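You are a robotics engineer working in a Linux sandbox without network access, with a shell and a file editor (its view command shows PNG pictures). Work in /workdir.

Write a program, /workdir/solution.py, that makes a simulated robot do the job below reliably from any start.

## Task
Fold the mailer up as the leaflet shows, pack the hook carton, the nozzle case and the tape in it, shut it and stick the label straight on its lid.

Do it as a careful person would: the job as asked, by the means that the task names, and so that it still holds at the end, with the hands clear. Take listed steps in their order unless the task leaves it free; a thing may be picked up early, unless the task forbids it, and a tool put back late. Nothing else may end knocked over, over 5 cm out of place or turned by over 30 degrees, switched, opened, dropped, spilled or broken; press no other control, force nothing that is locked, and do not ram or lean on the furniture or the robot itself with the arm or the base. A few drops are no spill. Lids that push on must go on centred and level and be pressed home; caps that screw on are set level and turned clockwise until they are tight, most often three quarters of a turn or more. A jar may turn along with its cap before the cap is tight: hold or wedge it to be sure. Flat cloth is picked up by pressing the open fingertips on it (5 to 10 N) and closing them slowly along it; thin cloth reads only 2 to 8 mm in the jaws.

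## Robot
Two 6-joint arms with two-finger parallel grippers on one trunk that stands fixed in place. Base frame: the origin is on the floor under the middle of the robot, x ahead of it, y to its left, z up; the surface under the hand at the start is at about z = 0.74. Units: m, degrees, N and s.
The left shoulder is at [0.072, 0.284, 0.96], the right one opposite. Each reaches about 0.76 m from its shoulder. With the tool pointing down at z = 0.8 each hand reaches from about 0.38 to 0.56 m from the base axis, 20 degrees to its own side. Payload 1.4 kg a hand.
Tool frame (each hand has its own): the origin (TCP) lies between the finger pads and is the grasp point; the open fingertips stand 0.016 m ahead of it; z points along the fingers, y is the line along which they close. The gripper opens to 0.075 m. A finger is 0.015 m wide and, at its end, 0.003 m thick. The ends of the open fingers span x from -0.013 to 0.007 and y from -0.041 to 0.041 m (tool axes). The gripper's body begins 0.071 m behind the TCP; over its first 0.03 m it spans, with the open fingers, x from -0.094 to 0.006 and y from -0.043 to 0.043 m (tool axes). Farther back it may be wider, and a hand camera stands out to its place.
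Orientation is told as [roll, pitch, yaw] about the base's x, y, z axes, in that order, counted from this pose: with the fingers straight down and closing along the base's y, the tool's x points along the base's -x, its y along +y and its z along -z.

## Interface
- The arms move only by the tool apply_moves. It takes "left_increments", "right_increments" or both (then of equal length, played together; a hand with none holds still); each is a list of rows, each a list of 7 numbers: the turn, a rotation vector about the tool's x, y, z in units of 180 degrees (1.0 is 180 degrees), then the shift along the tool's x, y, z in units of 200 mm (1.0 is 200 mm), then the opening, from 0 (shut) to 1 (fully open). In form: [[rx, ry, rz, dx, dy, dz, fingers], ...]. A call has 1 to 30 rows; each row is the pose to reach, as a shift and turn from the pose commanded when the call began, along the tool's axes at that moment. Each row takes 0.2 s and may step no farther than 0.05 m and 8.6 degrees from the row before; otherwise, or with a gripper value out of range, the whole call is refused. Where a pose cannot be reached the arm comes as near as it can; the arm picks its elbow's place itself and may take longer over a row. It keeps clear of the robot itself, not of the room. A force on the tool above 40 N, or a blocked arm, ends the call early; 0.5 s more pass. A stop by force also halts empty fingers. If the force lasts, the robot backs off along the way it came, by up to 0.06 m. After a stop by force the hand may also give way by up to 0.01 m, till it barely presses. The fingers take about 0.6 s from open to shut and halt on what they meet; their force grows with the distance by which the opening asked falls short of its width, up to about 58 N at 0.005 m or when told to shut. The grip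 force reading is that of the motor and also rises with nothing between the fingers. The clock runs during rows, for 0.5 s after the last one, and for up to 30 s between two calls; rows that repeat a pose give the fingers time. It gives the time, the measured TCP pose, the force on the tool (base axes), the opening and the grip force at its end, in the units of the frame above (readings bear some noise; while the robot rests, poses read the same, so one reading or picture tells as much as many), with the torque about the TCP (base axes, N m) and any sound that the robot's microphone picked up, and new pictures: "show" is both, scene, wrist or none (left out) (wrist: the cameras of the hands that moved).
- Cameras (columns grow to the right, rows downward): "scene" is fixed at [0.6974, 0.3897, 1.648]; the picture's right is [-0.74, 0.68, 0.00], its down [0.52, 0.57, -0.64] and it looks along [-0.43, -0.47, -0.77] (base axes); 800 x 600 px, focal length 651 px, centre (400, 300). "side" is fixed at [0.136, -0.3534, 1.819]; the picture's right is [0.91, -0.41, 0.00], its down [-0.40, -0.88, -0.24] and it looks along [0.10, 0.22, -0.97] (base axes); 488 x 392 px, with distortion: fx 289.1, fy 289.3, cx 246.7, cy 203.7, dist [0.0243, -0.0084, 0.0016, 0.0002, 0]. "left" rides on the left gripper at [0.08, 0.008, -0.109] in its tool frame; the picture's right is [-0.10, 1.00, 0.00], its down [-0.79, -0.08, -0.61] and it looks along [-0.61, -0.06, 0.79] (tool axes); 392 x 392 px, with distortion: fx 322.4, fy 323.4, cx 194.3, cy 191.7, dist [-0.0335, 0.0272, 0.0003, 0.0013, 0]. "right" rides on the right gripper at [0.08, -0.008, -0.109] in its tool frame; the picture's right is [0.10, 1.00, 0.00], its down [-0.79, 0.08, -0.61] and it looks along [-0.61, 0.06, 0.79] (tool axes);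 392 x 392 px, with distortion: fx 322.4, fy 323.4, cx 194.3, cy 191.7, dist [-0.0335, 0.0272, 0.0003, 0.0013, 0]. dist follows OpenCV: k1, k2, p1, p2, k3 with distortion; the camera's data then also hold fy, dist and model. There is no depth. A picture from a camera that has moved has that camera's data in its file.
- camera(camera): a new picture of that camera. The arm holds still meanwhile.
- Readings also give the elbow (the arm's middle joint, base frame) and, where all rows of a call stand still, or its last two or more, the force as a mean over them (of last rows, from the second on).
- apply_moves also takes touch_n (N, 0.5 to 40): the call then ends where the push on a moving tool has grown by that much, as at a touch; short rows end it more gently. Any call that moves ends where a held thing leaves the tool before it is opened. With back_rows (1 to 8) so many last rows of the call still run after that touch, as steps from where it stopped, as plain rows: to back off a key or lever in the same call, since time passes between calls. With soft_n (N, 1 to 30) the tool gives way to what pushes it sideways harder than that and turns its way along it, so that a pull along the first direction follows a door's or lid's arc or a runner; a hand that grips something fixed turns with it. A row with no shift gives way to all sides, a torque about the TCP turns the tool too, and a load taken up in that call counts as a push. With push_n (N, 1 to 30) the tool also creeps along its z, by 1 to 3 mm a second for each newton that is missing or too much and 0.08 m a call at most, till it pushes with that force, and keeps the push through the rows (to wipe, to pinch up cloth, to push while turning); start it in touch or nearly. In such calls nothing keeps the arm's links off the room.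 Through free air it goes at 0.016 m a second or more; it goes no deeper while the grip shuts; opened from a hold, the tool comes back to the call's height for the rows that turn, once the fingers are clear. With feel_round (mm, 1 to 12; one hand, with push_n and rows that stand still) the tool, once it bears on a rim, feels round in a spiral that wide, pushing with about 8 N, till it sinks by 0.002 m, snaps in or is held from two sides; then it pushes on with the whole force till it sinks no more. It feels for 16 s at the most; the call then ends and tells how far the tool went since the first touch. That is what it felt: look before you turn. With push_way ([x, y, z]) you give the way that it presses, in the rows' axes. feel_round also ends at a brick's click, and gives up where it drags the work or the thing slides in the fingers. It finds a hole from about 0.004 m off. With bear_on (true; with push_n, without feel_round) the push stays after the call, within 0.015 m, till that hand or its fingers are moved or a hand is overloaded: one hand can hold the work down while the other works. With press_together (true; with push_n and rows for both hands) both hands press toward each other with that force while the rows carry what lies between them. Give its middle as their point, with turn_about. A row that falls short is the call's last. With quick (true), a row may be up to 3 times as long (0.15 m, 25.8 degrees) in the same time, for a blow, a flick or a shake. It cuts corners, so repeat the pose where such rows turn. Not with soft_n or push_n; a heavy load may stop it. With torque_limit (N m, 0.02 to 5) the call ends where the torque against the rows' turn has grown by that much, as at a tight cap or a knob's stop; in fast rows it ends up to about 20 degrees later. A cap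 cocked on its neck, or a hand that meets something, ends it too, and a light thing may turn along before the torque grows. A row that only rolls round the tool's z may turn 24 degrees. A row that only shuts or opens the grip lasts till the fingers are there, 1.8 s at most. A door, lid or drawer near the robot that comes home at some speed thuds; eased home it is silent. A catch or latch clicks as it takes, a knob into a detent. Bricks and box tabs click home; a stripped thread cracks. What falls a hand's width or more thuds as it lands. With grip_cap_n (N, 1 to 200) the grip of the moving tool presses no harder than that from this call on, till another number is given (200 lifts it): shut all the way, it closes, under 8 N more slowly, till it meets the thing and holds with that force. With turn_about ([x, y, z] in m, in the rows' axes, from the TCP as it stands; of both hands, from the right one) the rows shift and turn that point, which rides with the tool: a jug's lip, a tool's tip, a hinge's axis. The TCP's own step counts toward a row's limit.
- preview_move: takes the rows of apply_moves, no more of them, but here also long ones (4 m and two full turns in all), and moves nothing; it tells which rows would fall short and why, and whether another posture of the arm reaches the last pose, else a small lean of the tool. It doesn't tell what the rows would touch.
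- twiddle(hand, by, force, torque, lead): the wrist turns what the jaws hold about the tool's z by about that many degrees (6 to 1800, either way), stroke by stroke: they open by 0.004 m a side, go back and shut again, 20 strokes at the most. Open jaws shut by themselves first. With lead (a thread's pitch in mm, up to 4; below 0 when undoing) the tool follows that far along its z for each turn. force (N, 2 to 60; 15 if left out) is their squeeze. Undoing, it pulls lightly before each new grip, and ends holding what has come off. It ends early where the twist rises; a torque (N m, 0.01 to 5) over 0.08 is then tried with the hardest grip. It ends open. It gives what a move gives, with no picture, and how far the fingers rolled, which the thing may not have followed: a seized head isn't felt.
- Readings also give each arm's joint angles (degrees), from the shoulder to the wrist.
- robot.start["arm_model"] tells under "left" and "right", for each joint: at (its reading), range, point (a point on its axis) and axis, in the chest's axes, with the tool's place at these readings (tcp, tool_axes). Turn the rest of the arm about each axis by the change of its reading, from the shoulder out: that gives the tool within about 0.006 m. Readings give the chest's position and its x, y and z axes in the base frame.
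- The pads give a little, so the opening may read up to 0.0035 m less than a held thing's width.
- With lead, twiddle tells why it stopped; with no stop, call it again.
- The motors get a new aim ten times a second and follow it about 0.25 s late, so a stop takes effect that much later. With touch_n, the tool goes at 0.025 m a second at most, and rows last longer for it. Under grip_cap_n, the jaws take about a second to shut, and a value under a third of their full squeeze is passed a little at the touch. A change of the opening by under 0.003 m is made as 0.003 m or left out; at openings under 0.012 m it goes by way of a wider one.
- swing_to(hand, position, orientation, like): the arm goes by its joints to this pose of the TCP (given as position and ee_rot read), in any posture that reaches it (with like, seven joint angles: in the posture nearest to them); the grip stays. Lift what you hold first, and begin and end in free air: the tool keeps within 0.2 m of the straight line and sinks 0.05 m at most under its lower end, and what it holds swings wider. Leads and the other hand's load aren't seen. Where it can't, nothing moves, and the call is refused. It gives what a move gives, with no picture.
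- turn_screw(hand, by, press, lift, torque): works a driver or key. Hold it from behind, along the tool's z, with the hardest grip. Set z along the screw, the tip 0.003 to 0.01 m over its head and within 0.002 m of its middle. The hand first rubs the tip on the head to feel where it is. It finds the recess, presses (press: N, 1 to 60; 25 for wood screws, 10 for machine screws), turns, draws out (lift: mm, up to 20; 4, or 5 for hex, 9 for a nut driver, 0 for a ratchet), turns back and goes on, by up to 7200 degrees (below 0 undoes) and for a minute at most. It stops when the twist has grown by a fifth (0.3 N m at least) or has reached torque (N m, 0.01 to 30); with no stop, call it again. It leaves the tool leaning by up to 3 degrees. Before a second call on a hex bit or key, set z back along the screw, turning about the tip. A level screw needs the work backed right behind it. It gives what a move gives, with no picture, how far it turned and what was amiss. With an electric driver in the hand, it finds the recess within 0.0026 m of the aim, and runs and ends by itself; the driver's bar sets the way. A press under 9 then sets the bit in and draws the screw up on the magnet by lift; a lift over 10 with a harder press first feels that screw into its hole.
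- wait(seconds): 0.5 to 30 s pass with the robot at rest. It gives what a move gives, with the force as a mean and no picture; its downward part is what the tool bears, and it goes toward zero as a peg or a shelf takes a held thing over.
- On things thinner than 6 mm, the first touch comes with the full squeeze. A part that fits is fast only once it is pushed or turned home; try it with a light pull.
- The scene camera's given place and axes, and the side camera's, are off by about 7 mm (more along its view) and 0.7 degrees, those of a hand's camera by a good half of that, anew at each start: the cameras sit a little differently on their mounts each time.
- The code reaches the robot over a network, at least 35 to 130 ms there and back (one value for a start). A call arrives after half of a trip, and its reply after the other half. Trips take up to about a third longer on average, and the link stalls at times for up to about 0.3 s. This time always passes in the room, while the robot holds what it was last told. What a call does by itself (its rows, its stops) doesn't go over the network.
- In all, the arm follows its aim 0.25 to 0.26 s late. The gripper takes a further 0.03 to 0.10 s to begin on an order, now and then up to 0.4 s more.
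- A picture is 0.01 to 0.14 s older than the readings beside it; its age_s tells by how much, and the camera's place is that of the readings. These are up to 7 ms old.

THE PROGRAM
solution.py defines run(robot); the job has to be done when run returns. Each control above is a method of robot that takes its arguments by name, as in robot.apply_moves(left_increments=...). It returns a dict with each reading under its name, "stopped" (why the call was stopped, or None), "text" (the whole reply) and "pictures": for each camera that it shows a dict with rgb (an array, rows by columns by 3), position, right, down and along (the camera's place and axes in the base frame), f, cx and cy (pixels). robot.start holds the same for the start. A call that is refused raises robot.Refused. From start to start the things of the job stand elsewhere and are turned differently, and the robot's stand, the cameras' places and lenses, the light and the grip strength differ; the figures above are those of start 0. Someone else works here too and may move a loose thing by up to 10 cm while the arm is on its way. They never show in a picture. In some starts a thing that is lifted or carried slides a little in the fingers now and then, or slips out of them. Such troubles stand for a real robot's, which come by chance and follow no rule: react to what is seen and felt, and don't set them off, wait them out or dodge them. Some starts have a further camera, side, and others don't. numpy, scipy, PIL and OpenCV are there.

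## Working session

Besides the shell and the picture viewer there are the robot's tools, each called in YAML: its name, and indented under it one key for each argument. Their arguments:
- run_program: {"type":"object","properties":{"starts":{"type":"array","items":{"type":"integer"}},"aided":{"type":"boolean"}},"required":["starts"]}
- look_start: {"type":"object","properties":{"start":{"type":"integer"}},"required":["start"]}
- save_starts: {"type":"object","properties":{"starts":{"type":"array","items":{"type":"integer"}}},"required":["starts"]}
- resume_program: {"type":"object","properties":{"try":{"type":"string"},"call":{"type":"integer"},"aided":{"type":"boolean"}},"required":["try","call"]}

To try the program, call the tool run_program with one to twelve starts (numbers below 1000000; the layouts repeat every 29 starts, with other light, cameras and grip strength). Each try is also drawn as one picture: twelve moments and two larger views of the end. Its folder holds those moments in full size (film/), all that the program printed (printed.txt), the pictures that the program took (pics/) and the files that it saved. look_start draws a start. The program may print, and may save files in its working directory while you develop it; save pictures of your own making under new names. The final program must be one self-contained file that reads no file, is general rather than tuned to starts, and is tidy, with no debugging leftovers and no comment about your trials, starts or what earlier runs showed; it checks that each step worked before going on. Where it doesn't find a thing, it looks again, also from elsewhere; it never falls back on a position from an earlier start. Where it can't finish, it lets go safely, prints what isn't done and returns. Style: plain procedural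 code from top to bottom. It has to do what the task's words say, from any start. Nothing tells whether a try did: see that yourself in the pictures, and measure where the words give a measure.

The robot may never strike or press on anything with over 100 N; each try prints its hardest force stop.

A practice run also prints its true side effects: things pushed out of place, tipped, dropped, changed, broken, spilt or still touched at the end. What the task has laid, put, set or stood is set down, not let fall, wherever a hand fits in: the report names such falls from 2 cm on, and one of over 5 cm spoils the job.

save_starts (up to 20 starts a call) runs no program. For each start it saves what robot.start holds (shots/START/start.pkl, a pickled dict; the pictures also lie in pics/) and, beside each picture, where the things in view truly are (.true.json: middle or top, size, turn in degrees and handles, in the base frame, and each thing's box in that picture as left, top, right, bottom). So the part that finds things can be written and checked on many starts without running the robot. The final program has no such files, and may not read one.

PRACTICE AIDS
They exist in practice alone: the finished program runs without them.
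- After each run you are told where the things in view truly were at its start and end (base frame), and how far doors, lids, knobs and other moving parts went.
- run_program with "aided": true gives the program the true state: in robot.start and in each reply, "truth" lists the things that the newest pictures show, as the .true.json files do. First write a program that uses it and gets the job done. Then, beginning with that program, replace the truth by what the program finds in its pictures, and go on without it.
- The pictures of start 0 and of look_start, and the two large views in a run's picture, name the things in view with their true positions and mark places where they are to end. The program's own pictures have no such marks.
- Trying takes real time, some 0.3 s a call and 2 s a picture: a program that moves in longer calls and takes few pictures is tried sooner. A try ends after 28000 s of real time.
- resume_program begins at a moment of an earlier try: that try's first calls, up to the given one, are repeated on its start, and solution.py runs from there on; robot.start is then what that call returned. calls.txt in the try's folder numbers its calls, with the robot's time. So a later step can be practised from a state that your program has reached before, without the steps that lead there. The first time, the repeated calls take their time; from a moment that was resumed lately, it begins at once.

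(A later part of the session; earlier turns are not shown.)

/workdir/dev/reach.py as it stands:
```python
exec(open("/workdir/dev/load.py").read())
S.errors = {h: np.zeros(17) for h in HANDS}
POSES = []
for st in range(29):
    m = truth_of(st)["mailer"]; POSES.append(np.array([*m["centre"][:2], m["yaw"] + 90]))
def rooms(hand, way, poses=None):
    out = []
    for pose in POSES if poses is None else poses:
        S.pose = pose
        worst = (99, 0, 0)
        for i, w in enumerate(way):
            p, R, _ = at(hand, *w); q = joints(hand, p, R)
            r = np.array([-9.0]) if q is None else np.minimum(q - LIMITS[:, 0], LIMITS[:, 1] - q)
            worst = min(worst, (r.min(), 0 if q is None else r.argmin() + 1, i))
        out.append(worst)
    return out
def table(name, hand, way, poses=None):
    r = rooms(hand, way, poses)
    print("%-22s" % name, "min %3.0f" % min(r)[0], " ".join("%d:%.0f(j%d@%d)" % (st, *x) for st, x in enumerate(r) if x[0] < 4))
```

```bash
cd /workdir && cat dev/devlib.py dev/geo.py dev/h_lid_old.py
```

```text
# ---------------------------------------------------------------- dev only
import pickle, time, os
np.set_printoptions(precision=1, suppress=True, linewidth=200)
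LOG = []
_T0 = time.time()
_look0 = look
def look(name):
    r = S.robot.camera(camera=name)
    v = View(name, hand_camera(name, reading(name)) if name in HANDS else S.fixed[name], r["pictures"][name]["rgb"])
    S.truth = r.get("truth")
    LOG.append(dict(tag=getattr(S, "tag", ""), name=name, cam=tuple(v.camera), rgb=v.rgb, truth=S.truth, t=S.last["t"], hands={h: (*where(h), S.last[h + "_opening"]) for h in HANDS}, pose=getattr(S, "pose", None), folds=dict(getattr(S, "folds", {}))))
    return v
def dump():
    pickle.dump(LOG, open("log.pkl", "wb"))
class Counting:
    def __init__(self, robot, n=0): self.r = robot; self.n = n; self.start = robot.start
    def __getattr__(self, k):
        f = getattr(self.r, k)
        if k == "Refused": return f
        def g(**kw):
            self.n += 1
            return f(**kw)
        return g
def checkpoint(name):
    d = {k: v for k, v in vars(S).items() if k != "robot"}
    d["last"] = {k: v for k, v in d["last"].items() if k != "pictures"}
    d["fixed"] = {k: tuple(v) for k, v in S.fixed.items()}; d["mount"] = {k: tuple(v) for k, v in S.mount.items()}
    d["calls"] = S.robot.n
    pickle.dump(d, open(f"ck_{name}.pkl", "wb"))
    print("CK", name, "call", S.robot.n, "t", S.last["t"], "wall %.0f" % (time.time() - _T0))
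def restore(robot, path):
    vars(S).update(pickle.load(open(path, "rb")))
    S.fixed = {k: Camera(*v) for k, v in S.fixed.items()}; S.mount = {k: Camera(*v) for k, v in S.mount.items()}
    S.robot = Counting(robot, S.calls); S.heard = []
def local(p):
    o, A = frame_of(S.pose)
    return A.T @ (p - o) * 1000
def rep(tag, *hands):
    o, A = frame_of(S.pose)
    for h in hands or HANDS:
        p, R = where(h); pa, Ra = aim(h)
        print(tag, h[0], "tip", local(p + R @ TIP), "lag", A.T @ (p + R @ TIP - pa - Ra @ TIP) * 1000, "rot", A.T @ turn_of(R @ Ra.T), "F", A.T @ S.last[h + "_ft_force"], "op %.1f" % (S.last[h + "_opening"] * 1000), S.last["stopped"] or "", *[l for l in S.last["text"].split("\n") if "reach" in l or "sound" in l or "click" in l])
def angles(tag, *cams):
    S.tag = tag; T = {}
    for c in cams or ("scene",):
        look(c)
        T.update({t["name"]: t for t in S.truth or []})
    m = T.get("mailer")
    short = lambda n: "".join(w[0] for w in n.split()[1:]).upper()
    print(tag, "TRUE", m and (np.round(np.array(m["centre"]) * 1000), m["yaw"] + 90, m["tilt"]), " ".join("%s=%.0f" % (short(n), t["now"]) for n, t in sorted(T.items()) if "now" in t and abs(t["now"]) > 1))
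    return T
def tell(tag, *hands):
    T = {t["name"]: t for t in S.last.get("truth") or []}
    m = T.get("mailer")
    short = lambda n: "".join(w[0] for w in n.split()[1:]).upper()
    print(tag, "t%.0f" % S.last["t"], m and ((local(np.array(m["centre"]))[:2]), "%.0f" % (m["yaw"] + 90 - S.pose[2]), m["tilt"]), " ".join("%s=%.0f" % (short(n), t["now"]) for n, t in sorted(T.items()) if "now" in t and abs(t["now"]) > 1))
    for h in hands: rep("   ", h)
    return T
_move0 = move
def move(ways, **kw):
    for h, way in ways.items():
        r = [round(room(h, *read_pose(h, *w[:2]))) for w in way]
        if min(r) < 3: print("ROOM", h, r)
    ok = _move0(ways, **kw)
    if not ok:
        print("SHORT", S.last["stopped"], [l for l in S.last["text"].split("\n") if "reach" in l])
        if not kw.get("touch_n"): dump(); raise SystemExit
    return ok
_send0 = send
def send(rows, **kw):
    r = _send0(rows, **kw)
    if S.last["stopped"]: print("STOP", S.last["stopped"][:70])
    for l in S.last["text"].split("\n"):
        if any(k in l for k in ("sound", "click", "heard", "thud")): print("SOUND", l)
    return r
FULL = {"front": "front wall", "back": "back wall", "lid": "lid", "flap": "tuck flap"}
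for _h in HANDS: FULL.update({_h + " front ear": _h + " front ear", _h + " back ear": _h + " back ear", _h + " wing": _h + " lid wing", _h + " outer": _h + " outer wall", _h + " top": _h + " wall top", _h + " inner": _h + " inner wall"})
def true_state(*cams):
    T = {}
    for c in cams or ("scene", "side"):
        look(c); T.update({t["name"]: t for t in S.truth or []})
    m = T["mailer"]; pose = np.array([*m["centre"][:2], (m["yaw"] + 90 + 90) % 180 - 90])
    piv = [T["mailer " + n] for n in ("back wall", "front wall") if "mailer " + n in T]
    if not hasattr(S, "gauge"): S.gauge = S.pose - pose
    folds = dict(getattr(S, "folds", {}))
    folds.update({k: T["mailer " + n]["now"] for k, n in FULL.items() if "mailer " + n in T})
    S.fresh = {k for k, n in FULL.items() if "mailer " + n in T}
    if "back" not in S.fresh:
        for n, lid in (("lid", 0), ("left lid wing", 0.45), ("right lid wing", 0.45), ("tuck flap", 0.62)):
            if "mailer " + n in T and (not lid or abs(folds.get("lid", 0)) < 5):
                d = turn(Z, -pose[2]) @ (np.array(T["mailer " + n]["pivot"]) - [*pose[:2], 0.7415])
                folds["back"] = np.degrees(np.arctan2(d[2], d[0] - 0.054)) - lid * folds.get("lid", 0); S.fresh.add("back"); break
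    return pose + S.gauge, folds, m["tilt"], T
def cheat(tag="", *cams):
    S.tag = tag
    pose, S.folds, tilt, S.T = true_state(*cams)
    print(tag, "t%.0f" % S.last["t"], "moved", local(np.r_[pose[:2], TABLE])[:2], "%.0f" % (pose[2] - S.pose[2]), "tilt", tilt, " ".join("%s=%.0f%s" % ("".join(w[0] for w in k.split()).upper() if " " in k else k, v, "" if k in S.fresh else "?") for k, v in S.folds.items() if abs(v) > 2))
    S.pose = pose
def preview(hand, stops):
    p0, R0 = S.command[hand]; rows = []
    for st in stops:
        p, R, op = at(hand, *st); p, R = read_pose(hand, p, R)
        rows.append([*(turn_of(R0.T @ R) / 180), *(R0.T @ (p - p0) / 0.2), op / JAW])
    return S.robot.preview_move(**{hand + "_increments": rows})

def locate(tag=""):
    cheat(tag)

def fine(tag=""):
    S.tag = tag; f = true_state("scene")[1]
    print(tag, " ".join("%s=%.1f" % ("".join(w[0] for w in k.split()).upper() if " " in k else k, v) for k, v in f.items() if abs(v) > 2 and k in S.fresh))

def peek(tag, cam, *hands):
    S.tag = tag; look(cam)
    short = lambda n: "".join(w[0] for w in n.split()[1:]).upper()
    print(tag, " ".join("%s=%.1f" % (short(t["name"]), t["now"]) for t in sorted(S.truth or [], key=lambda t: t["name"]) if "now" in t and abs(t["now"]) > 2))
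    for h in hands: rep("    ", h); print("       grip %.1f" % S.last[h + "_grip_force"])
def cheat_item(name):
    T = true_state()[3]; t = T[name]; m = T["mailer"]
    c = np.array(t["centre"]); g = S.gauge
    p = np.r_[m["centre"][:2], 0] + np.r_[g[:2], 0] + turn(Z, g[2]) @ (c - np.r_[m["centre"][:2], 0])
    return p, t["yaw"] + g[2]
def show_items():
    T = S.T
    for n in GOODS:
        if n in T:
            m = T["mailer"]; t = T[n]
            print("  ", n, turn(Z, -m["yaw"] - 90) @ (np.array(t["centre"]) - [*m["centre"][:2], TABLE]) * 1000, "yaw %.0f" % ((t["yaw"] - m["yaw"]) % 180 - 90), "tilt", t["tilt"])
exec(open("/workdir/dev/reach.py").read())
def grid(*r): return np.stack(np.meshgrid(*[np.linspace(a, b, max(2, int(abs(b - a) / s) + 1)) for a, b, s in r], indexing="ij"), -1).reshape(-1, 3)
def shell(*r):
    g = grid(*r); lo, hi = g.min(0), g.max(0)
    return g[((g == lo) | (g == hi)).any(1)]
_house = shell((-94, 6, 7), (-43, 43, 7), (-101, -71, 7))
_cyl = np.array([[-44 + 31 * np.cos(a), 31 * np.sin(a), z] for a in np.arange(0, 6.28, 0.3) for z in np.arange(-200, -100, 8)])
_cam = shell((-17, 17, 7), (-17, 17, 7), (-25, 3, 7)) @ turn(Y, -37.5).T + [80, 0, -109]
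_brk = shell((0, 75, 8), (-10, 10, 10), (-130, -118, 12))
_ball = np.array([[np.cos(a) * np.cos(b), np.sin(a) * np.cos(b), np.sin(b)] for a in np.arange(0, 6.28, 0.35) for b in np.arange(-1.4, 1.5, 0.35)])
def finger_pts(op, start=0):
    P = []
    for d in np.arange(start, 87, 3.0):
        x0 = max(-7 - d * 0.84, -62); t = 3 + d * 0.19
        for x in np.linspace(x0, 7, max(2, int((7 - x0) / 4))):
            for s in (1, -1): P += [[x, s * op / 2, 16 - d], [x, s * (op / 2 + t), 16 - d]]
    return np.array(P)
_F = {}; FEEDER = False
def hand_parts(hand, w):
    """points in the mailer frame (mm)"""
    p, R, op = at(hand, *w); o, A = frame_of(S.pose)
    k = round(op * 1000)
    if k not in _F: _F[k] = finger_pts(k)
    f = lambda P: (P @ R.T + (p - o) * 1000) @ A
    parts = dict(finger=f(_F[k]), house=f(_house), cyl=f(_cyl), cam=f(np.vstack([_cam, _brk])))
    q = joints(hand, p, R)
    if q is not None:
        s = SIGN[hand]; Rq = turn(Z, -s * q[0]); pp = np.array([0.06, 0.3 * s, 0.96]) + 0.02 * Rq[:, 0]
        Rq = Rq @ turn(Y, q[1]); el = pp + UPPER_ARM * Rq[:, 2]; Rq = Rq @ turn(Y, q[2]); j4 = el + Rq @ [-FOREARM[1], 0, FOREARM[0]]
        Rq = Rq @ turn(Y, q[3]); j5 = j4 + WRIST_LINK * Rq[:, 2]
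        C = [j5 + Rq[:, 0] * t for t in (-0.05, -0.025, 0, 0.02)] + [j4, (j4 + j5) / 2] + [el + (j4 - el) * t for t in np.arange(0.3, 1, 0.12)]
        parts["arm"] = (np.vstack([c * 1000 + _ball * 38 for c in C]) - o * 1000) @ A
    return parts, q
def panel_dist(P, name, placed):
    R, p = placed[name]; L = (P - p) @ R; poly = np.array(PANELS[name][3], float)
    dz = np.abs(L[:, 2] - 1.5) - 1.5
    a = poly; b = np.roll(poly, -1, 0); d = b - a
    t = np.clip(((L[:, None, :2] - a) * d).sum(-1) / (d * d).sum(-1), 0, 1)
    e = np.linalg.norm(L[:, None, :2] - a - t[..., None] * d, axis=-1).min(1)
    y = L[:, 1:2]; cross = ((a[:, 1] > y) != (b[:, 1] > y)) & (L[:, :1] < a[:, 0] + (y - a[:, 1]) * d[:, 0] / np.where(d[:, 1] == 0, 1e-9, d[:, 1]))
    e = np.where(cross.sum(1) % 2 == 1, 0, e)
    return np.hypot(e, np.maximum(dz, 0)).min()
def clear(hand, w, folds, skip=()):
    """sorted list of (clearance, part, against)"""
    parts, q = hand_parts(hand, w); placed = placings(folds); o, A = frame_of(S.pose); out = []
    for k, P in parts.items():
        if k != "finger": out.append(((P[:, 2] - np.where((P[:, 1] < -150) & ((P[:, 0] > 60) | (P[:, 1] < -235)), 20, 3)).min(), k, "table"))
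        W = P @ A.T + o * 1000
        out.append((np.hypot(np.maximum(W[:, 0] - 140, 0), np.maximum(np.abs(W[:, 2] - 895) - 25, 0)).min() - 35, k, "body"))
        if hand == "left" and FEEDER: out.append((np.hypot(np.maximum(255 - P[:, 1], 0), np.maximum(P[:, 2] - 78, 0)).min(), k, "feeder"))
        for n in PANELS:
            if k == "finger" and n.replace(hand + " ", "") in skip: continue
            R, p = placed[n]; c = R @ np.r_[np.mean(PANELS[n][3], 0), 0] + p
            Q = P[np.linalg.norm(P - c, axis=1) < 150]
            if len(Q): out.append((panel_dist(Q, n, placed), k, n))
    return sorted(out), q
def qroom(q): return (-9, 0) if q is None else min(zip(np.minimum(q - LIMITS[:, 0], LIMITS[:, 1] - q), range(1, 7)))
def check(tag, hand, w, folds, skip=()):
    c, q = clear(hand, w, folds, skip)
    print("%-10s" % tag, "room %3.0f j%d" % qroom(q), None if q is None else q.round(), "; ".join("%.0f %s/%s" % x for x in c[:3]))
def draw(items, name="a", size=380, views=((0, 0), (90, 0), (0, 90))):
    """items: list of (folds, {hand: waypoint}); orthographic views (azimuth, elevation)"""
    rows = []
    for az, el in views:
        V = turn(X, el) @ np.array([[0, -1, 0], [0, 0, -1], [1, 0, 0]]) @ turn(Z, az); row = []
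        for folds, hands in items:
            im = np.full((size, size, 3), 255, np.uint8); k = size / 520
            px = lambda P: np.int32(((np.atleast_2d(P) - [20, 0, 110]) @ V.T)[:, :2] * k + size / 2)
            for h, w in hands.items():
                for part, P in hand_parts(h, w)[0].items():
                    col = dict(finger=(0, 0, 220), house=(90, 90, 90), cyl=(150, 150, 150), cam=(220, 0, 0), arm=(190, 210, 190))[part]
                    for x, y in px(P):
                        if 0 <= x < size and 0 <= y < size: im[y, x] = col
            for n, (R, p) in placings(folds).items():
                poly = np.array(PANELS[n][3], float); cv2.polylines(im, [px(np.c_[poly, np.full(len(poly), 1.5)] @ R.T + p)], True, (30, 110, 170), 1)
            row.append(im)
        rows.append(np.hstack(row))
    cv2.imwrite(f"/workdir/v/{name}.png", np.vstack(rows))
def worst(tag, hand, way, poses, skip=()):
    """way: list of (folds, waypoint); prints the worst room over poses and the worst clearances"""
    for i, (folds, w) in enumerate(way):
        rs = []; cs = []
        for pose in poses:
            S.pose = np.array(pose, float); c, q = clear(hand, w, folds, skip); rs.append((*qroom(q), pose)); cs += c[:4]
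        seen = {}
        for c in sorted(cs): seen.setdefault(c[1:], c)
        print("%-8s %d" % (tag, i), "room %3.0f j%d %s" % min(rs), "|", "; ".join("%.0f %s/%s" % x for x in list(seen.values())[:3]))
WORK = [(0.38, 0, 0), (0.38, -0.11, 0), (0.38, 0.07, 0), (0.42, -0.1, 0), (0.42, 0.06, 0)]
def up(w, dz): return (np.asarray(w[0]) + [0, 0, dz], *w[1:])
from scipy.spatial import cKDTree
def gap(wl, wr):
    A, B = hand_parts("left", wl)[0], hand_parts("right", wr)[0]
    return min((cKDTree(P).query(Q)[0].min(), a, b) for a, P in A.items() for b, Q in B.items())
# ---------------------------------------------------------------- the lid

# Where and at what slant each hand takes its wing: unlike, so that the wrists pass each other.
WING_GRIPS = {"left": ((190, 118), 62), "right": ((182, 119), 52)}


def on_lid(lid, flap, u, v):
    """Point on the outer face of the lid or its flap, from its place on the flat blank."""
    R, p = placings({"back": 90, "lid": lid, "flap": flap})["lid" if u < 223 else "flap"]
    return R @ [u, v, 0] + p


def tuck_wings():
    """Pinch both wings, fold them square and tip the lid till they are inside the side walls.

    The right hand then presses the lid on down, which creases it so that it keeps the wings in.
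    """
    def stop(hand, lid, bend, opening=0, off=(0, 0, 0)):
        point, axes, _ = grip("left wing", {"back": S.folds["back"], "lid": lid, "left wing": bend}, *WING_GRIPS[hand])
        return point + off, axes, opening

    def both(*states, **options):
        move({hand: [at(hand, *stop(hand, *state)) for state in states] for hand in HANDS}, **options)

    both((0, -5, 45, (0, 45, 15)))
    both((0, -5, 45), step=0.02)
    both((0, -5), rest=3, grip_cap_n=200)
    S.pose = np.array([0.44, np.clip(S.pose[1], -0.03, 0.03), 0])
    both((0, 0), step=0.015)
    both(*[(0, bend) for bend in np.linspace(0, 91, 8)])
    both(*[(lid, 91, 0, -Z) for lid in (8, 16, 24, 32, 41)], swing=4)
    peek("41", "scene", *HANDS)
    trace("right", [stop("right", 41, 90, 12)], rest=2)
    trace("right", [stop("right", 41, 90, 12, (-42, 0, 5)), stop("right", 30, 90, 12, (-45, 60, 25))])
    trace("left", [stop("left", 46, 90, 0, -Z)], swing=4)
    S.pose[:2] += lag("left")[:2] / 1000
    axes = stance(-90, 0, 30)
    trace("right", [((-10, 150, 180), axes), ((15, 45, 165), axes), (on_lid(30, 0, 200, 40), axes)])
    trace("right", [(on_lid(40, 0, 200, 40), axes)], step=0.01)
    peek("touch", "scene", *HANDS)
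    trace("left", [stop("left", 46, 90, 12)], rest=2)
    trace("left", [stop("left", 46, 90, 12, (-45, 0, 0)), stop("left", 40, 90, 12, (-50, 50, 10))])
    trace("left", [((15, 115, 100), RIM_STANCE), ((15, 89, 80), RIM_STANCE)])
    trace("left", [((15, 89, 66), RIM_STANCE)], step=0.005)
    bear_down("left", 20)
    peek("rim", "left", *HANDS)
    trace("right", [(on_lid(lid, 0, 200, 40), axes) for lid in (52, 60)], step=0.015)
    peek("60", "right", *HANDS)
    trace("right", [((5, 40, 160), axes), ((-20, 10, 215), stance(0, 20, 15))])


RIM_STANCE = stance(-30, 10, 28)


def tuck_flap():
    """Fold the flap down with the shut fingertips and lead it in behind the front wall, then press the lid home.

    Their friction keeps the lid up meanwhile.
    """
    def stop(lid, flap):
        return on_lid(lid, flap, 267, -35), leaning(12, np.clip(lid + flap - 100, 20, 48))

    trace("right", [stop(31, 0)])
    for lid, flap in ((50, 0), (48, 25), (47, 50), (47, 75), (47, 100), (48, 125), (56, 122), (63, 120)):
        trace("right", [stop(lid, flap)], step=0.008)
        peek("%d %d" % (lid, flap), "right", "right")
    point, axes = stop(63, 120)
    trace("right", [(point + [-25, 0, 20], axes), (point + [-25, 0, 70], axes)], step=0.015)
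    peek("out", "right", *HANDS)
    axes = leaning(15, 5)
    trace("right", [((-20, 0, 160), axes)])
    trace("right", [(on_lid(lid, 0, 208, 0), axes) for lid in (50, 60, 70, 80, 90)], step=0.012)
    peek("shut", "right", "right")
    bear_down("right", 12)
    peek("pressed", "right", "right")
    trace("right", [((-35, 0, 130), axes)])
    trace("left", [((15, 110, 130), RIM_STANCE)])
    move({hand: [park_pose(hand)] for hand in HANDS})
```

```bash
cd /workdir && cat src/e_walls.py src/f_sides.py src/g_pack.py
```

```text
# ---------------------------------------------------------------- front and back wall

def ear_grip(wall, angle, bend, slant, opening=0.0, back=0.0):
    """Stop that pinches the ear of the front or back wall, the hand slanting toward the wall's upper edge."""
    s = 1 if wall == "back" else -1
    uv = np.array([92 * s, 113]) + back * turn(Z, -s * slant)[:2, 1]
    return grip("left %s ear" % wall, {wall: angle, "left %s ear" % wall: bend}, uv, s * slant, opening)


def carry(hand, way, **options):
    """Go through (mailer's pose, stop) pairs, taking the mailer along."""
    waypoints = []
    for pose, stop in way:
        S.pose = np.array(pose, float)
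        waypoints.append(at(hand, *stop))
    move({hand: waypoints}, **options)


def park(hand):
    go(hand, *park_pose(hand), step=0.045)


def take_ear(wall, slant):
    """Pry the right ear of a flat wall off the table and pinch it."""
    u = 78 if wall == "back" else -78
    pin = stance(-90, 5 if wall == "back" else 15, 20)
    hold("left", u, 55, pin)
    locate()
    lift_edge("right", u, 139.5, 49.5)
    point, axes, _ = ear_grip(wall, 0, 45, slant)
    trace("right", [(point + [0, 55, 35], axes, 34), (point + [0, 52, 0], axes, 34)])
    trace("right", [(point, axes, 34)], step=0.015)
    trace("right", [(point, axes, 0)], rest=3)
    trace("left", [((u, 55, 70), pin)])
    park("left")


def raise_back_wall(y):
    trace("right", [ear_grip("back", angle, 50, 0) for angle in (0, 15, 30, 42, 54)], step=0.015)
    carry("right", [((0.35, y, -15), ear_grip("back", 54, 50, 0))], step=0.015)
    pause(2)
    trace("right", [ear_grip("back", 40, 45, 0), ear_grip("back", 26, 34, 0)], step=0.015)
    trace("right", [ear_grip("back", 26, 34, 0, 20)], rest=2)
    locate()
    trace("right", [ear_grip("back", 24, 40, 40, 20)])
    trace("right", [ear_grip("back", 24, 40, 40)], rest=3)
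    way = [((x, y, yaw), ear_grip("back", angle, bend, 40)) for angle, bend, x, yaw in [
        (40, 48, 0.35, -12), (60, 40, 0.36, -8), (80, 20, 0.38, -4), (100, 0, 0.39, 0), (120, -8, 0.39, 0),
        (135, -12, 0.39, 0), (143, -13, 0.39, 0)]]
    carry("right", way, step=0.015)
    pause(3)
    carry("right", way[:2:-1] + [((0.43, y, 18), ear_grip("back", 86, 10, 40))], step=0.015)
    trace("right", [ear_grip("back", 86, 10, 40, 25)], rest=3)
    trace("right", [ear_grip("back", 86, 10, 40, 25, 55)])
    trace("right", [((20, 190, 110), stance(0, 3, 8), 55)])
    locate()


FRONT_GRIP = np.array([-54.0, 55, 48]), stance(-90, 0, 22)


def raise_front_wall(y):
    way = [((x, y, yaw), ear_grip("front", angle, bend, 45)) for angle, bend, x, yaw in [
        (30, 45, 0.43, 18), (60, 30, 0.41, 15), (80, 15, 0.39, 14), (100, 3, 0.37, 14), (120, -6, 0.35, 18)]]
    carry("right", way, step=0.015)
    pause(5)
    carry("right", [way[-2], ((0.39, y, 0), ear_grip("front", 92, 15, 45))], step=0.015)
    locate()
    point, axes = FRONT_GRIP
    trace("left", [(point - 60 * axes[:, 2], axes, 45)])
    trace("left", [(point, axes, 45)], step=0.02)
    trace("left", [(point, axes, 0)], rest=3)
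# ---------------------------------------------------------------- ears and side walls

def bear_down(hand, force):
    """Lower the hand till it presses on the mailer with about that force."""
    for _ in range(5):
        missing = force / STIFFNESS - lag(hand)[2]
        if missing < 1:
            break
        p, R = aim(hand)
        go(hand, p - Z * missing / 1000, R, step=0.005)


def let_go(hand, opening, back):
    """Take the load off, open the jaws so wide and draw them back so far (mm)."""
    p, R = where(hand)
    go(hand, p, R)
    go(hand, p, R, opening / 1000, rest=2, grip_cap_n=200)
    go(hand, p - R[:, 2] * back / 1000, R)


def turned(hand, point, axis, angle):
    """Waypoint that turns the hand about a line of the mailer's frame."""
    origin, frame = frame_of(S.pose)
    centre, spin, (p, R) = origin + frame @ point / 1000, turn(frame @ axis, angle), aim(hand)
    return centre + spin @ (p - centre), spin @ R, S.opening[hand]


def tilt_front_wall(hand, angle):
    move({hand: [turned(hand, [-54, 0, 1.5], Y, angle - S.folds["front"])]}, swing=3)
    S.folds["front"] = angle


def shift_mailer(hand, pose):
    """Slide the mailer, which this hand holds, to a new pose."""
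    p, R = where(hand)
    go(hand, p, R)
    spin = turn(Z, pose[2] - S.pose[2])
    go(hand, frame_of(pose)[0] + spin @ (p - frame_of(S.pose)[0]), spin @ R, step=0.015, swing=4)
    S.pose = np.array(pose, float)
    go(hand, *where(hand))


def take_front_wall(hand):
    angle = S.folds["front"]
    ahead, z = polar(angle, 46.5)
    point, axes = np.array([-54 - ahead, 60, z]), stance(-90, 90 - angle, 26)
    trace(hand, [(point - 60 * axes[:, 2] + [0, 0, 50], axes, 45), (point - 50 * axes[:, 2], axes, 45)])
    trace(hand, [(point, axes, 45)], step=0.02)
    trace(hand, [(point, axes, 0)], rest=3)


def insist(hand, stop, most=30):
    """Make up for what the arm gives under a springy load at this stop."""
    for _ in range(2):
        extra = -lag(hand)
        trace(hand, [(stop[0] + extra * min(1, most / np.linalg.norm(extra)), *stop[1:])], step=0.01)


EAR_STANCES = {"back": {0: (0, 0, 52), 45: (5, 5, 56), 80: (20, 32, 48), 105: (22, 48, 30), 138: (15, 48, 28)},
               "front": {0: (-45, 20, 20), 45: (0, 25, 35), 90: (-15, 28, 35), 138: (-60, 10, 45)}}


def fold_ear(hand, wall, peak=146):
    """Push an ear round from behind with the shut fingertips, so far that it springs back to square.

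    They slide toward the ear's end meanwhile, so that their friction keeps the wall drawn upright.
    """
    def stop(bend, along, off=5):
        R, p = placings({wall: upright, "left %s ear" % wall: bend})["left %s ear" % wall]
        stances = EAR_STANCES[wall]
        angles = [np.interp(bend, list(stances), column) for column in zip(*stances.values())]
        return R @ [85 if wall == "back" else -83, 90 + along, -off] + p, stance(*angles), 0

    upright = S.folds[wall] if wall == "front" else (S.folds[wall] + 85) / 2
    first = min(S.folds["%s %s ear" % (hand, wall)], 60)
    point, axes, _ = stop(first, 30, off=22)
    trace(hand, [(point + [0, 40, 70], axes), (point + [0, 35, 5], axes), (point, axes)])
    way = [stop(bend, np.interp(bend, [0, 70, peak], [32, 28, 40])) for bend in np.linspace(first, peak, 10)]
    trace(hand, way, step=0.015)
    insist(hand, way[-1])
    pause(3)
    trace(hand, [stop(125, 43), stop(105, 48), stop(90, 52), stop(70, 45, off=14)], step=0.015)
    point, axes, _ = stop(70, 45, off=14)
    trace(hand, [(point + [0, 45, 60], axes)])


def on_inner_wall(outer, roll, along, u=0.0):
    """Point on the outer face of the left inner wall, so far from its crease."""
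    R, p = placings({"left outer": outer, "left top": roll / 2, "left inner": roll / 2})["left inner"]
    return R @ [u, 165.1 + along, 0] + p


def leaning(out, ahead):
    """Axes of a tool that points ahead and keeps its pads level along u."""
    return turn(X, -out) @ stance(0, ahead)


def raise_side(hand):
    """Take the flat side panel up by its cut edge and crease its outer wall, which springs half way back."""
    def edge(out, z):
        return (0, 227.3 + out, z), stance(0, 3, 8), 55, 1

    def face(outer, roll, along, out, ahead, opening):
        return on_inner_wall(outer, roll, along) + [0, 0, floor - 1], leaning(out, ahead), opening, 1

    trace(hand, [((20, 220, 130), stance(0, 3, 25), 55), edge(10, 50), edge(10, 12)])
    trace(hand, [edge(10, -5)], step=0.005)
    floor = lag(hand)[2] - 5
    trace(hand, [edge(9, floor - 0.5), edge(-14, floor - 0.5)], step=0.005)
    trace(hand, [face(3, 10, 48, 8, 3, 55), face(8, 20, 48, 12, 3, 55), face(15, 25, 48, 20, 3, 55)], step=0.02)
    rep("edge", hand)
    trace(hand, [face(30, 30, 48, 35, 10, 55), face(45, 30, 48, 40, 15, 50), face(60, 30, 48, 40, 20, 45),
                 face(75, 30, 48, 40, 25, 45), face(90, 35, 48, 40, 25, 45)], step=0.02)
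    trace(hand, [face(60, 20, 48, 40, 20, 45), face(30, 10, 55, 45, 15, 55), face(25, 0, 90, 45, 15, 55)], step=0.02)


def pinch_ears(hand):
    """Stand the back wall up by its ear, then take both ears of this side where their ends meet.

    A light pinch that slides down them draws the back wall the rest of the way.
    """
    def on_ear(angle, v, opening, back=0):
        R, p = placings({"back": angle})["back"]
        axes = turn(Y, 90 - angle) @ leaning(0, 44)
        return R @ [81, v, 23] + p - back * axes[:, 2], axes, opening

    axes, angle = leaning(0, 40), S.folds["back"]
    trace(hand, [((0, 190, 170), leaning(20, 25), 28), ((-5, 94, 130), leaning(0, 30), 28)])
    if angle < 80:
        trace(hand, [on_ear(angle, 94, 28, 60)])
        trace(hand, [on_ear(angle, 94, 28)], step=0.02)
        trace(hand, [on_ear(angle, 91, 0)], rest=3)
        trace(hand, [on_ear(a, 90, 0) for a in np.linspace(angle, 92, 5)[1:]])
        peek("standing", hand, hand)
        trace(hand, [on_ear(88, 92, 28)], rest=2)
        locate("stood")
    else:
        trace(hand, [((14, 94, 80), axes, 28)])
    trace(hand, [((11, 93, 22), axes, 28)], step=0.015)
    trace(hand, [((11, 90, 22), axes, 0)], rest=6, grip_cap_n=8)
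    peek("light", hand, hand)
    level = where(hand)[0][2] - (86.5 - S.folds["back"]) / 900
    for _ in range(6):
        missing = where(hand)[0][2] - level
        if missing < 0.001:
            break
        go(hand, aim(hand)[0] - Z * (missing + 0.001), aim(hand)[1], step=0.004)
        rep("   step", hand)
    locate("slid")
    go(hand, *aim(hand), rest=3, grip_cap_n=200)
    bear_down(hand, 19)
    peek("firm", hand, hand)


def roll_side(hand):
    """Roll the side wall over the ears and squeeze it. A light pinch that slides down then draws the tabs home."""
    def face(outer, roll, out, ahead, opening):
        axes = leaning(out, ahead)
        return on_inner_wall(outer, roll, 45, -10) + 3 * axes[:, 1], axes, opening, -1

    axes = leaning(0, 28)
    trace(hand, [((-10, 235, 110), leaning(40, 15), 0), ((-10, 230, 60), leaning(50, 15), 0)])
    trace(hand, [face(25, 5, 50, 15, 0), face(45, 15, 50, 15, 0), face(70, 20, 45, 20, 0), face(90, 35, 35, 28, 0),
                 face(90, 60, 20, 28, 0), face(90, 85, 0, 28, 10)], step=0.02)
    peek("over", hand, hand)
    trace(hand, [((-10, 42, 72), axes, 70, -1)], rest=1)
    peek("open", hand, hand)
    trace(hand, [((-10, v, z), axes, opening, -1) for v, z, opening in ((43, 58, 68), (49, 43, 56))], step=0.008)
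    peek("half", hand, hand)
    trace(hand, [((-8, v, z), axes, opening, -1) for v, z, opening in ((59, 31, 42), (73, 22, 26))], step=0.008)
    peek("rolled", hand, hand)
    trace(hand, [((-8, 90, 24), axes, 0)], rest=3)
    peek("squeezed", hand, hand)
    trace(hand, [((-8, 90, 22), axes, 0)], rest=3, grip_cap_n=10)
    peek("light", hand, hand)
    trace(hand, [((-8, 90, 2), axes, 0)], step=0.004)
    clicked = "click" in S.last["text"]
    peek("slid", hand, hand)
    return clicked


def hold_side(hand):
    """Pinch the finished side wall, the hand leaning well back out of the other one's way."""
    axes = leaning(0, 44)
    trace(hand, [((-5, 90, 20), leaning(0, 28), 24)], rest=2, grip_cap_n=200)
    trace(hand, [((8, 90, 22), axes, 24)])
    trace(hand, [((8, 90, 22), axes, 0)], rest=3)
    bear_down(hand, 19)


def prepare_side(hand):
    trace(hand, [((60, 200, 130), stance(0, 0, 30), 0)])
    fold_ear(hand, "back")
    locate("back ear")
    fold_ear(hand, "front")
    locate("front ear")
    raise_side(hand)
    locate("raised")
# ---------------------------------------------------------------- packing

# Length and width of each thing, and where along v it goes (mm).
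GOODS = {"hook carton": (75, 48, 52), "nozzle case": (62, 40, 1), "tape": (49, 49, -52)}


def choose_grasp(name, centre, yaw):
    """Hand's yaw and lean for a thing, and whether it is taken by its ends."""
    heading = np.degrees(np.arctan2(centre[1] + 0.3, centre[0] - 0.06))
    yaws = [heading + k for k in (0, 20, -20, 40, -40, 65, -65, 90, -90)] if name == "tape" else [yaw, yaw + 180]
    choices = [(y, lean, False) for lean in (32, 36, 40, 44) for y in yaws]
    if name == "nozzle case":
        choices += [(y + 90, lean, True) for lean in (32, 36, 40) for y in yaws]
    for hand_yaw, lean, by_ends in choices:
        R = turn(Z, hand_yaw) @ stance(0, lean)
        if all(room("right", *read_pose("right", centre + Z * up + 0.004 * R[:, 2] - R @ TIP, R)) > 3 for up in (0, 0.05)):
            return hand_yaw, lean, by_ends
    raise Failed("the %s is out of reach" % name)


def pick(name, centre, yaw):
    """Take a thing gently by two sides and lift it."""
    hand_yaw, lean, by_ends = choose_grasp(name, centre, yaw)
    width = GOODS[name][0 if by_ends else 1] / 1000
    R, opening = turn(Z, hand_yaw) @ stance(0, lean), min(JAW, width + 0.022)
    p = centre + turn(Z, hand_yaw) @ [0.004, 0, -0.002] - R @ TIP
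    move({"right": [(p + Z * 0.05 - 0.04 * R[:, 2], R, opening), (p + Z * 0.025, R, opening)]})
    go("right", p, R, step=0.008)
    go("right", p, R, 0, rest=6, grip_cap_n=12)
    rep("gripped", "right"); print("grip", S.last["right_grip_force"], hand_yaw, lean, by_ends)
    go("right", p + Z * 0.05, R, step=0.015, holding=True)
    return lean, by_ends


def put_in(name, lean, by_ends):
    """Set the held thing on the mailer's floor. Beside a wall the hand leans away from it."""
    v, width = -GOODS[name][2], GOODS[name][0 if by_ends else 1]
    axes = stance(-90, 0, lean) if by_ends else leaning(-v / 4.7, lean)
    u, z = 0 if by_ends else lean * 1.3 - 33, 14
    p, R = aim("right")
    move({"right": [(np.r_[p[:2] - 0.1 * unit(p[:2] - [0.06, -0.3]), TABLE + 0.13], R, 0),
                    at("right", (u - 12, v * 0.6, 110), axes)]}, holding=True)
    trace("right", [((u, v * 0.7, 60), axes), ((u, v, 25), axes)], step=0.015, holding=True)
    trace("right", [((u, v, z), axes)], step=0.005)
    rep("down", "right")
    trace("right", [((u, v, z), axes, width + 6)], rest=2)
    trace("right", [((u, v, 32), axes, width + 6)], step=0.008)
    trace("right", [((u - 3, v * 0.7, 60), axes, width + 6), ((u - 15, v * 0.6, 115), axes, width + 6)])
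```

```bash
cd /workdir && cat src/b_cam.py; cat mk.sh dev/pr.sh dev/show.py dev/t7.py; ls dev runs | tr '\n' ' '
```

```text
# ---------------------------------------------------------------- cameras

Camera = namedtuple("Camera", "p R focal centre dist")
View = namedtuple("View", "name camera rgb")


def camera_of(picture):
    axes = Rotation.from_matrix(np.column_stack([picture[k] for k in ("right", "down", "along")])).as_matrix()
    return Camera(np.array(picture["position"], float), axes,
                  np.array([picture["f"], picture.get("fy", picture["f"])]),
                  np.array([picture["cx"], picture["cy"]]), np.array(picture.get("dist", np.zeros(5)), float))


def nudged(camera, change):
    """The camera shifted (mm) and turned (degrees) along its parent's axes."""
    return camera._replace(p=camera.p + change[:3] / 1000, R=turn(change[3:], 1) @ camera.R)


def hand_camera(hand, read, errors=None):
    e = S.errors[hand] if errors is None else errors
    p, R = true_pose(hand, *read, e)
    mount = nudged(S.mount[hand], e[11:])
    return mount._replace(p=p + R @ mount.p, R=R @ mount.R)


def project(camera, points):
    """Pixels of points; those behind the camera or far outside its view land off the picture."""
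    local = (points - camera.p) @ camera.R
    depth = np.maximum(local[..., 2], 1e-3)
    x, y = np.clip(local[..., 0] / depth, -1.5, 1.5), np.clip(local[..., 1] / depth, -1.5, 1.5)
    k1, k2, p1, p2, k3 = camera.dist
    r2 = x * x + y * y
    gain = 1 + r2 * (k1 + r2 * (k2 + r2 * k3))
    bent = np.stack([x * gain + 2 * p1 * x * y + p2 * (r2 + 2 * x * x),
                     y * gain + p1 * (r2 + 2 * y * y) + 2 * p2 * x * y], -1)
    return bent * camera.focal + camera.centre


def look(name):
    rgb = S.robot.camera(camera=name)["pictures"][name]["rgb"]
    return View(name, hand_camera(name, reading(name)) if name in HANDS else S.fixed[name], rgb)


def top_view(view, centre, z, half, cell):
    """The picture laid onto a level plane: rows run along x, columns along y. Also where it has data."""
    steps = np.arange(-round(half / cell), round(half / cell) + 1) * cell
    x, y = np.meshgrid(centre[0] + steps, centre[1] + steps, indexing="ij")
    pixels = project(view.camera, np.stack([x, y, np.full_like(x, z)], -1)).astype(np.float32)
    seen = ((pixels >= 0) & (pixels <= np.array(view.rgb.shape[1::-1]) - 1)).all(-1)
    return cv2.remap(view.rgb, pixels[..., 0], pixels[..., 1], cv2.INTER_LINEAR).astype(np.float32), seen


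# ---------------------------------------------------------------- the flat blank

BOARD = 0.003
# Left half of the blank's outline (u, v in mm), in runs that have card on their right.
OUTLINE = [
    [(-118.5, 11), (-118.5, 89)],
    [(-116.5, 91), (-114.8, 115.3), (-100.6, 139.5), (-60, 139.5)],
    [(-55.1, 143), (-55.1, 158)],
    [(-51.2, 160), (-47.8, 227.3), (-42, 227.3)],
    [(-14, 227.3), (14, 227.3)],
    [(42, 227.3), (47.8, 227.3), (51.2, 160)],
    [(55.1, 158), (55.1, 143)],
    [(60, 139.5), (100.6, 139.5), (114.8, 115.3), (115.7, 104)],
    [(127.4, 102.8), (135.4, 113.6), (148.6, 126.4), (165.3, 138), (196.8, 138), (216.5, 84)],
    [(226, 77.5), (263, 77.5), (272.6, 74.4), (279.5, 67.4), (282.8, 58), (282.8, 0)]]
SLOTS = [[(17, 84.5), (39, 84.5)], [(39, 89), (17, 89)], [(-39, 84.5), (-17, 84.5)], [(-17, 89), (-39, 89)]]


def frame_of(pose):
    """Origin and axes of the mailer from its x, y and yaw."""
    return np.array([pose[0], pose[1], TABLE]), turn(Z, pose[2])


def outline_points(pose):
    """Points along the flat blank's upper edge, and the way out of the card at each."""
    points, normals = [], []
    for line in OUTLINE + SLOTS:
        for a, b in zip(np.array(line[:-1], float), np.array(line[1:], float)):
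            length, along = np.linalg.norm(b - a), unit(b - a)
            count = max(1, int((length - 3) / 4))
            for distance in 1.5 + (length - 3) * (np.arange(count) + 0.5) / count:
                for mirror in ([1, 1, 1], [1, -1, 1]):
                    points.append(np.r_[(a + distance * along) / 1000, BOARD] * mirror)
                    normals.append(np.r_[-along[1], along[0], 0] * mirror)
    origin, axes = frame_of(pose)
    return np.array(points) @ axes.T + origin, np.array(normals) @ axes.T


def find_blank(views):
    """Rough x, y and yaw of the blank, by sliding its shape over the card-coloured part of the table."""
    cell, half, centre = 0.005, 0.7, (0.4, 0.0)
    votes = 0
    for view in views:
        rgb, seen = top_view(view, centre, TABLE, half, cell)
        warmth, bright = np.log((rgb[..., 0] + 5) / (rgb[..., 2] + 5)), rgb.mean(-1)
        lit = seen & (bright > 70)
        warmth -= np.percentile(warmth[lit], 25)
        votes = votes + (lit & (warmth > 0.25) & (warmth < 0.9)) * 1.0 - (lit & (warmth < 0.18) & (bright < 215))
    side = np.array([corner for line in OUTLINE for corner in line]) / 1000
    shape = np.vstack([side, side[::-1] * [1, -1]])
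    best = (-np.inf, None)
    for yaw in range(-60, 61, 2):
        inside = np.zeros((131, 131), np.uint8)
        cv2.fillPoly(inside, [np.int32((shape @ turn(Z, yaw)[:2, :2].T / cell + 65)[:, ::-1] * 16)], 1, shift=4)
        rim = cv2.dilate(inside, np.ones((11, 11), np.uint8)) - inside
        score = cv2.filter2D(np.float32(votes), -1, np.float32(inside) - 1.5 * rim, borderType=cv2.BORDER_CONSTANT)
        row, column = np.unravel_index(score.argmax(), score.shape)
        if score.max() / inside.sum() > best[0]:
            best = (score.max() / inside.sum(), np.r_[centre + np.array([row, column]) * cell - half, yaw])
    return best


def fit_outline(view, pose, reach=40):
    """The camera's true place that puts the blank's outline on its edges in the picture.

    Gives the camera, the covariance of its place (mm, degrees) and how many edge points agree.
    """
    smooth = cv2.GaussianBlur(np.float32(view.rgb), (0, 0), 0.7)
    warmth, bright = smooth[..., 0] - smooth[..., 2], smooth.mean(-1)
    points, normals = outline_points(pose)
    change = np.zeros(6)
    for span in [r for r in (40, 25, 15, 8, 5, 3, 3) if r <= reach]:
        camera = nudged(view.camera, change)
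        pixels = project(camera, points)
        along = project(camera, points + 0.001 * np.cross(normals, Z)) - pixels
        out = np.c_[-along[:, 1], along[:, 0]] / (np.linalg.norm(along, axis=1, keepdims=True) + 1e-9)
        out *= np.sign(((project(camera, points + 0.001 * normals) - pixels) * out).sum(1, keepdims=True))
        offsets = np.arange(-span - 3, span + 3.01, 0.5)
        line = (pixels[:, None] + offsets[:, None] * out[:, None])[..., ::-1].transpose(2, 0, 1)
        warm, light = (map_coordinates(layer, line, order=1, cval=np.nan) for layer in (warmth, bright))
        drop = np.nan_to_num((warm[:, 4:-8] - warm[:, 8:-4]) * (light[:, 12:] > 70) * (light[:, :-12] > 90))
        shift, strength = peak(drop, offsets[6:-6])
        found = strength > 15
        if found.sum() < 20:
            return view.camera, None, 0
        edge = (pixels + shift[:, None] * out)[found]

        def misses(x):
            return ((project(nudged(view.camera, x), points[found]) - edge) * out[found]).sum(1)

        prior = np.diag([1 / 20 ** 2] * 3 + [1 / 6 ** 2] * 3) * max(1, span / 3) ** 3
        change, covariance = robust_steps(misses, change, prior, max(0.5, span / 5))
    return nudged(view.camera, change), covariance, int((np.abs(misses(change)) < 0.7).sum())


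def peak(profiles, offsets):
    """Place and height of each row's highest value; no height where that lies at an end."""
    rows, top = np.arange(len(profiles)), profiles.argmax(1)
    inner = np.clip(top, 1, profiles.shape[1] - 2)
    before, height, after = (profiles[rows, inner + k] for k in (-1, 0, 1))
    fraction = np.clip(0.5 * (before - after) / np.minimum(before + after - 2 * height, -1e-6), -1, 1)
    return offsets[inner] + fraction * (offsets[1] - offsets[0]), height * (top == inner)


def robust_steps(misses, x, prior, scale, count=4):
    """Gauss-Newton steps that give little weight to misses far over the scale."""
    for _ in range(count):
        miss = misses(x)
        slopes = np.column_stack([(misses(x + 0.01 * e) - miss) / 0.01 for e in np.eye(len(x))])
        weight = 1 / (1 + (miss / scale) ** 2)
        normal = slopes.T @ (weight[:, None] * slopes) + prior
        x = x - np.linalg.solve(normal, slopes.T @ (weight * miss) + prior @ x)
    return x, np.linalg.inv(normal)


# ---------------------------------------------------------------- calibration

FINGERTIPS = np.array([[0.006, -0.039, 0.016], [0.006, 0.039, 0.016]])
ERROR_SIZES = np.array([2] * 6 + [6] * 3 + [0.7] * 2 + [4] * 3 + [0.7] * 3, float)


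def fingertip_pixels(hand, views):
    """The ends of the open fingers: they stay dark while the background changes."""
    lightest = np.sort([np.float32(view.rgb).mean(-1) for view in views], 0)[-len(views) // 3]
    tips = []
    for guess in project(S.mount[hand], FINGERTIPS):
        left, top = np.int32(guess) - 40
        patch = cv2.resize(lightest[top:top + 85, left:left + 80], None, fx=4, fy=4, interpolation=cv2.INTER_CUBIC)
        dark = patch < (np.percentile(patch, 3) + np.median(patch[:100])) / 2
        _, labels, boxes, _ = cv2.connectedComponentsWithStats(np.uint8(dark))
        finger = 1 + boxes[1:, cv2.CC_STAT_AREA].argmax()
        end = boxes[finger, cv2.CC_STAT_TOP]
        tips.append([left + (np.where(labels[end + 8] == finger)[0].mean() + 0.5) / 4 - 0.5, top + end / 4 - 0.5])
    return np.array(tips)


def viewing_poses(hand, pose):
    """Tool poses of many kinds from which the hand's camera sees much of the blank."""
    s, (origin, axes) = SIGN[hand], frame_of(pose)
    poses = []
    for u, v, yaw, ahead, inward in [
            (50, 70, -15, 0, 0), (60, 30, 20, -25, 0), (30, 60, 45, 15, 10), (80, 60, 60, -10, 30), (20, 20, 85, 0, 0),
            (40, 60, 90, 30, -5), (60, 90, 115, -10, -10), (70, 20, 110, 10, 35), (40, 100, 55, 5, -20)]:
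        R = axes @ turn(Y, -ahead) @ turn(X, -s * inward) @ turn(Z, -s * yaw) @ DOWN
        target = origin + axes @ [u / 1000, s * v / 1000, 0]
        toward_shoulder = unit([0.06, 0.3 * s, TABLE] - target)
        sight = R @ [-0.5, 0, 0.866]
        for retreat in np.arange(0, 0.16, 0.02):
            camera = target + retreat * toward_shoulder + sight * 0.25 / sight[2]
            p = camera - R @ S.mount[hand].p
            if room(hand, p, R) > 5 and camera[0] > 0.2 and p[2] > TABLE + 0.09:
                poses.append((p, R))
                break
    return poses


def survey(hand, pose):
    """Look at the blank from all round; for each view the reading and the camera's place in the mailer's frame."""
    origin, axes = frame_of(pose)
    views, sightings = [], []
    for p, R in viewing_poses(hand, pose):
        go(hand, p, R, JAW, step=0.045, rest=1)
        views.append(look(hand))
        camera, covariance, count = fit_outline(views[-1], pose)
        if count >= 50:
            spread = np.kron(np.eye(2), axes)
            covariance = spread.T @ covariance @ spread * 0.3 + np.diag([1.0] * 3 + [0.04] * 3)
            sightings.append((reading(hand), axes.T @ (camera.p - origin), axes.T @ camera.R,
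                              np.linalg.cholesky(np.linalg.inv(covariance)).T))
    if len(sightings) < 4:
        raise Failed("the mailer is not seen well enough by the %s hand" % hand)
    return sightings, fingertip_pixels(hand, views)


def calibrate(pose, surveys):
    """Set both arms' errors from their surveys, and give the mailer's pose in the frame that they then share."""
    def misses(x):
        origin, axes = frame_of(pose + x[:3] * [0.001, 0.001, 1])
        parts = [x[:3] / [15, 15, 2]]
        for hand, errors in zip(HANDS, x[3:].reshape(2, -1)):
            sightings, tips = surveys[hand]
            parts += [errors / ERROR_SIZES, (project(nudged(S.mount[hand], errors[11:]), FINGERTIPS) - tips).ravel() / 0.5]
            for read, p, R, weight in sightings:
                camera = hand_camera(hand, read, errors)
                parts.append(weight @ np.r_[(axes.T @ (camera.p - origin) - p) * 1000, turn_of(axes.T @ camera.R @ R.T)])
        return np.concatenate(parts)

    fit = least_squares(misses, np.zeros(37), loss="soft_l1", f_scale=2.0, diff_step=None, max_nfev=25)
    S.errors = dict(zip(HANDS, fit.x[3:].reshape(2, -1)))
    return pose + fit.x[:3] * [0.001, 0.001, 1]


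def find_mailer():
    """Find the blank and use it as the target that calibrates the arms and the fixed cameras."""
    move({hand: [park_pose(hand)] for hand in HANDS}, step=0.045)
    views = [look(name) for name in S.fixed]
    score, pose = find_blank(views)
    surveys = {}
    for hand in HANDS:
        surveys[hand] = survey(hand, pose)
        go(hand, *park_pose(hand), step=0.045)
    S.pose = calibrate(pose, surveys)
    for view in views:
        camera, _, count = fit_outline(view, S.pose, reach=15)
        if count >= 80:
            S.fixed[view.name] = camera


#!/bin/bash
cd /workdir; cat src/*.py dev/devlib.py ${1:-dev/e1.py} > solution.py; python3 -m py_compile solution.py
#!/bin/bash
d=$(ls -d /workdir/runs/${1}* | tail -1)
grep -v "^ *grip " $d/printed.txt | sed 's/LIW=[0-9.]* //; s/RIW=[0-9.]* //; s/LWT=[0-9.]* //; s/RWT=[0-9.]* *//; s/LOW=[0-9.]* //; s/ROW=[0-9.]* *//; s/[LR][FB]E=90[.0?]* //g; s/[LR]O=90?* //g; s/[LR]T=8[01]?* //g; s/[LR]I=9[89]?* //g; s/  */ /g' | cut -c1-140
import sys, pickle, cv2, numpy as np, glob
run = sorted(glob.glob(f"/workdir/runs/{sys.argv[1]}*"))[-1]
L = pickle.load(open(run + "/log.pkl", "rb"))
if len(sys.argv) == 2:
    print([(i, e["tag"], e["name"]) for i, e in enumerate(L)]); sys.exit()
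idx = eval("list(" + sys.argv[2] + ")") if sys.argv[2] != "all" else range(len(L))
size = int(sys.argv[3]) if len(sys.argv) > 3 else 392
cols = int(sys.argv[4]) if len(sys.argv) > 4 else 4
sys.path.insert(0, "/workdir/dev"); exec(open("/workdir/dev/load.py").read())
ims = []
for i in idx:
    e = L[i]; im = e["rgb"][..., ::-1]
    if e["name"] in ("scene", "side"):
        cam = Camera(*e["cam"]); c = np.array([e["pose"][0] + 0.02, e["pose"][1], 0.8]); q = project(cam, c)
        r = cam.focal[0] * 0.22 / np.linalg.norm(c - cam.p)
        M = np.array([[size / 2 / r, 0, size / 2 - q[0] * size / 2 / r], [0, size / 2 / r, size / 2 - q[1] * size / 2 / r]])
        im = cv2.warpAffine(im, M, (size, size), flags=cv2.INTER_CUBIC)
    else: im = cv2.resize(im[::-1, ::-1], (size, size), interpolation=cv2.INTER_CUBIC)
    im = np.ascontiguousarray(im); cv2.putText(im, f"{i % len(L)} {e['tag']} {e['name']}", (3, 14), 0, 0.5, (0, 0, 255), 1); ims.append(im)
while len(ims) % cols and len(ims) > cols: ims.append(ims[0] * 0)
cv2.imwrite("/workdir/v/a.png", np.vstack([np.hstack(ims[i:i + cols]) for i in range(0, len(ims), cols)]))
exec(open("/workdir/dev/geo.py").read())
BOX = {"front": 90, "back": 90}
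for h in HANDS: BOX.update({h + " outer": 90, h + " top": 81, h + " inner": 98, h + " front ear": 90, h + " back ear": 90})
def fl(lid, flap, slant, flip=False, op=0):
    p, A, o = grip("flap", {**BOX, "lid": lid, "flap": flap}, (250, 52), slant, op)
    return p, A @ turn(Z, 180) if flip else A, o
for hand in ("right",):
  for flip in (False, True):
    for slant in (10, 20, 30, 40, 50):
        for back in (-35, -45, -55):
            path = [(0, 0), (back * .3, 30), (back * .6, 70), (back * .85, 110), (back, 143), (back * .5, 90), (0, 78)]
            out = []
            for pose in [(0.42, -0.05, 0), (0.44, 0, 0), (0.44, 0.05, 0), (0.46, -0.05, 0), (0.47, 0.0, 0), (0.44, 0, -15), (0.44, 0, 15)]:
                S.pose = np.array(pose)
                r = min((*qroom(joints(hand, *at(hand, *fl(l, f, slant, flip))[:2])), i) for i, (l, f) in enumerate(path))
                out.append("%4.0f(j%d@%d)" % r)
            print(flip, slant, back, *out)
dev: cal0.py cal1.py devlib.py e1.py e2.py e3.py e_back.py e_back2.py e_front.py fit0.py geo.py h_lid_old.py kin.py lay.py lib0.py load.py maps.py p1.py p2.py p3.py pr.sh r1.py reach.py refine.py show.py t1.py t2.py t3.py t4.py t5.py t6.py t7.py t8.py t9.py tips.py vis0.py  runs: 003_start28 004_start10 005_start28 006_start28 006_start3 007_start28 008_start28 009_start28 010_start28 011_start28 012_start28 013_start28 014_start28 015_start28 016_start28 017_start28 018_start28 019_start28 020_start28 021_start28 022_start28 023_start28 024_start28 025_start28 026_start28 027_start28 028_start28 029_start28 030_start28 031_start28 032_start28 033_start28 034_start28 035_start28 036_start28 037_start28 038_start28 039_start28 040_start28 041_start28 042_start28 043_start28 044_start28 045_start28 046_start28 047_start28 048_start28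 049_start28 050_start28 051_start28 052_start28 053_start28 054_start28 055_start28 056_start28 057_start28 058_start28 059_start28 060_start28 061_start28 062_start28 063_start28 064_start28 065_start28 066_start28 067_start28 068_start28 069_start28 070_start28 071_start28 072_start28 073_start28 074_start28 075_start28 076_start28 077_start28 078_start28 079_start28 080_start28 081_start28 082_start28 083_start28 084_start28 085_start28 086_start28 087_start28 088_start28 
```

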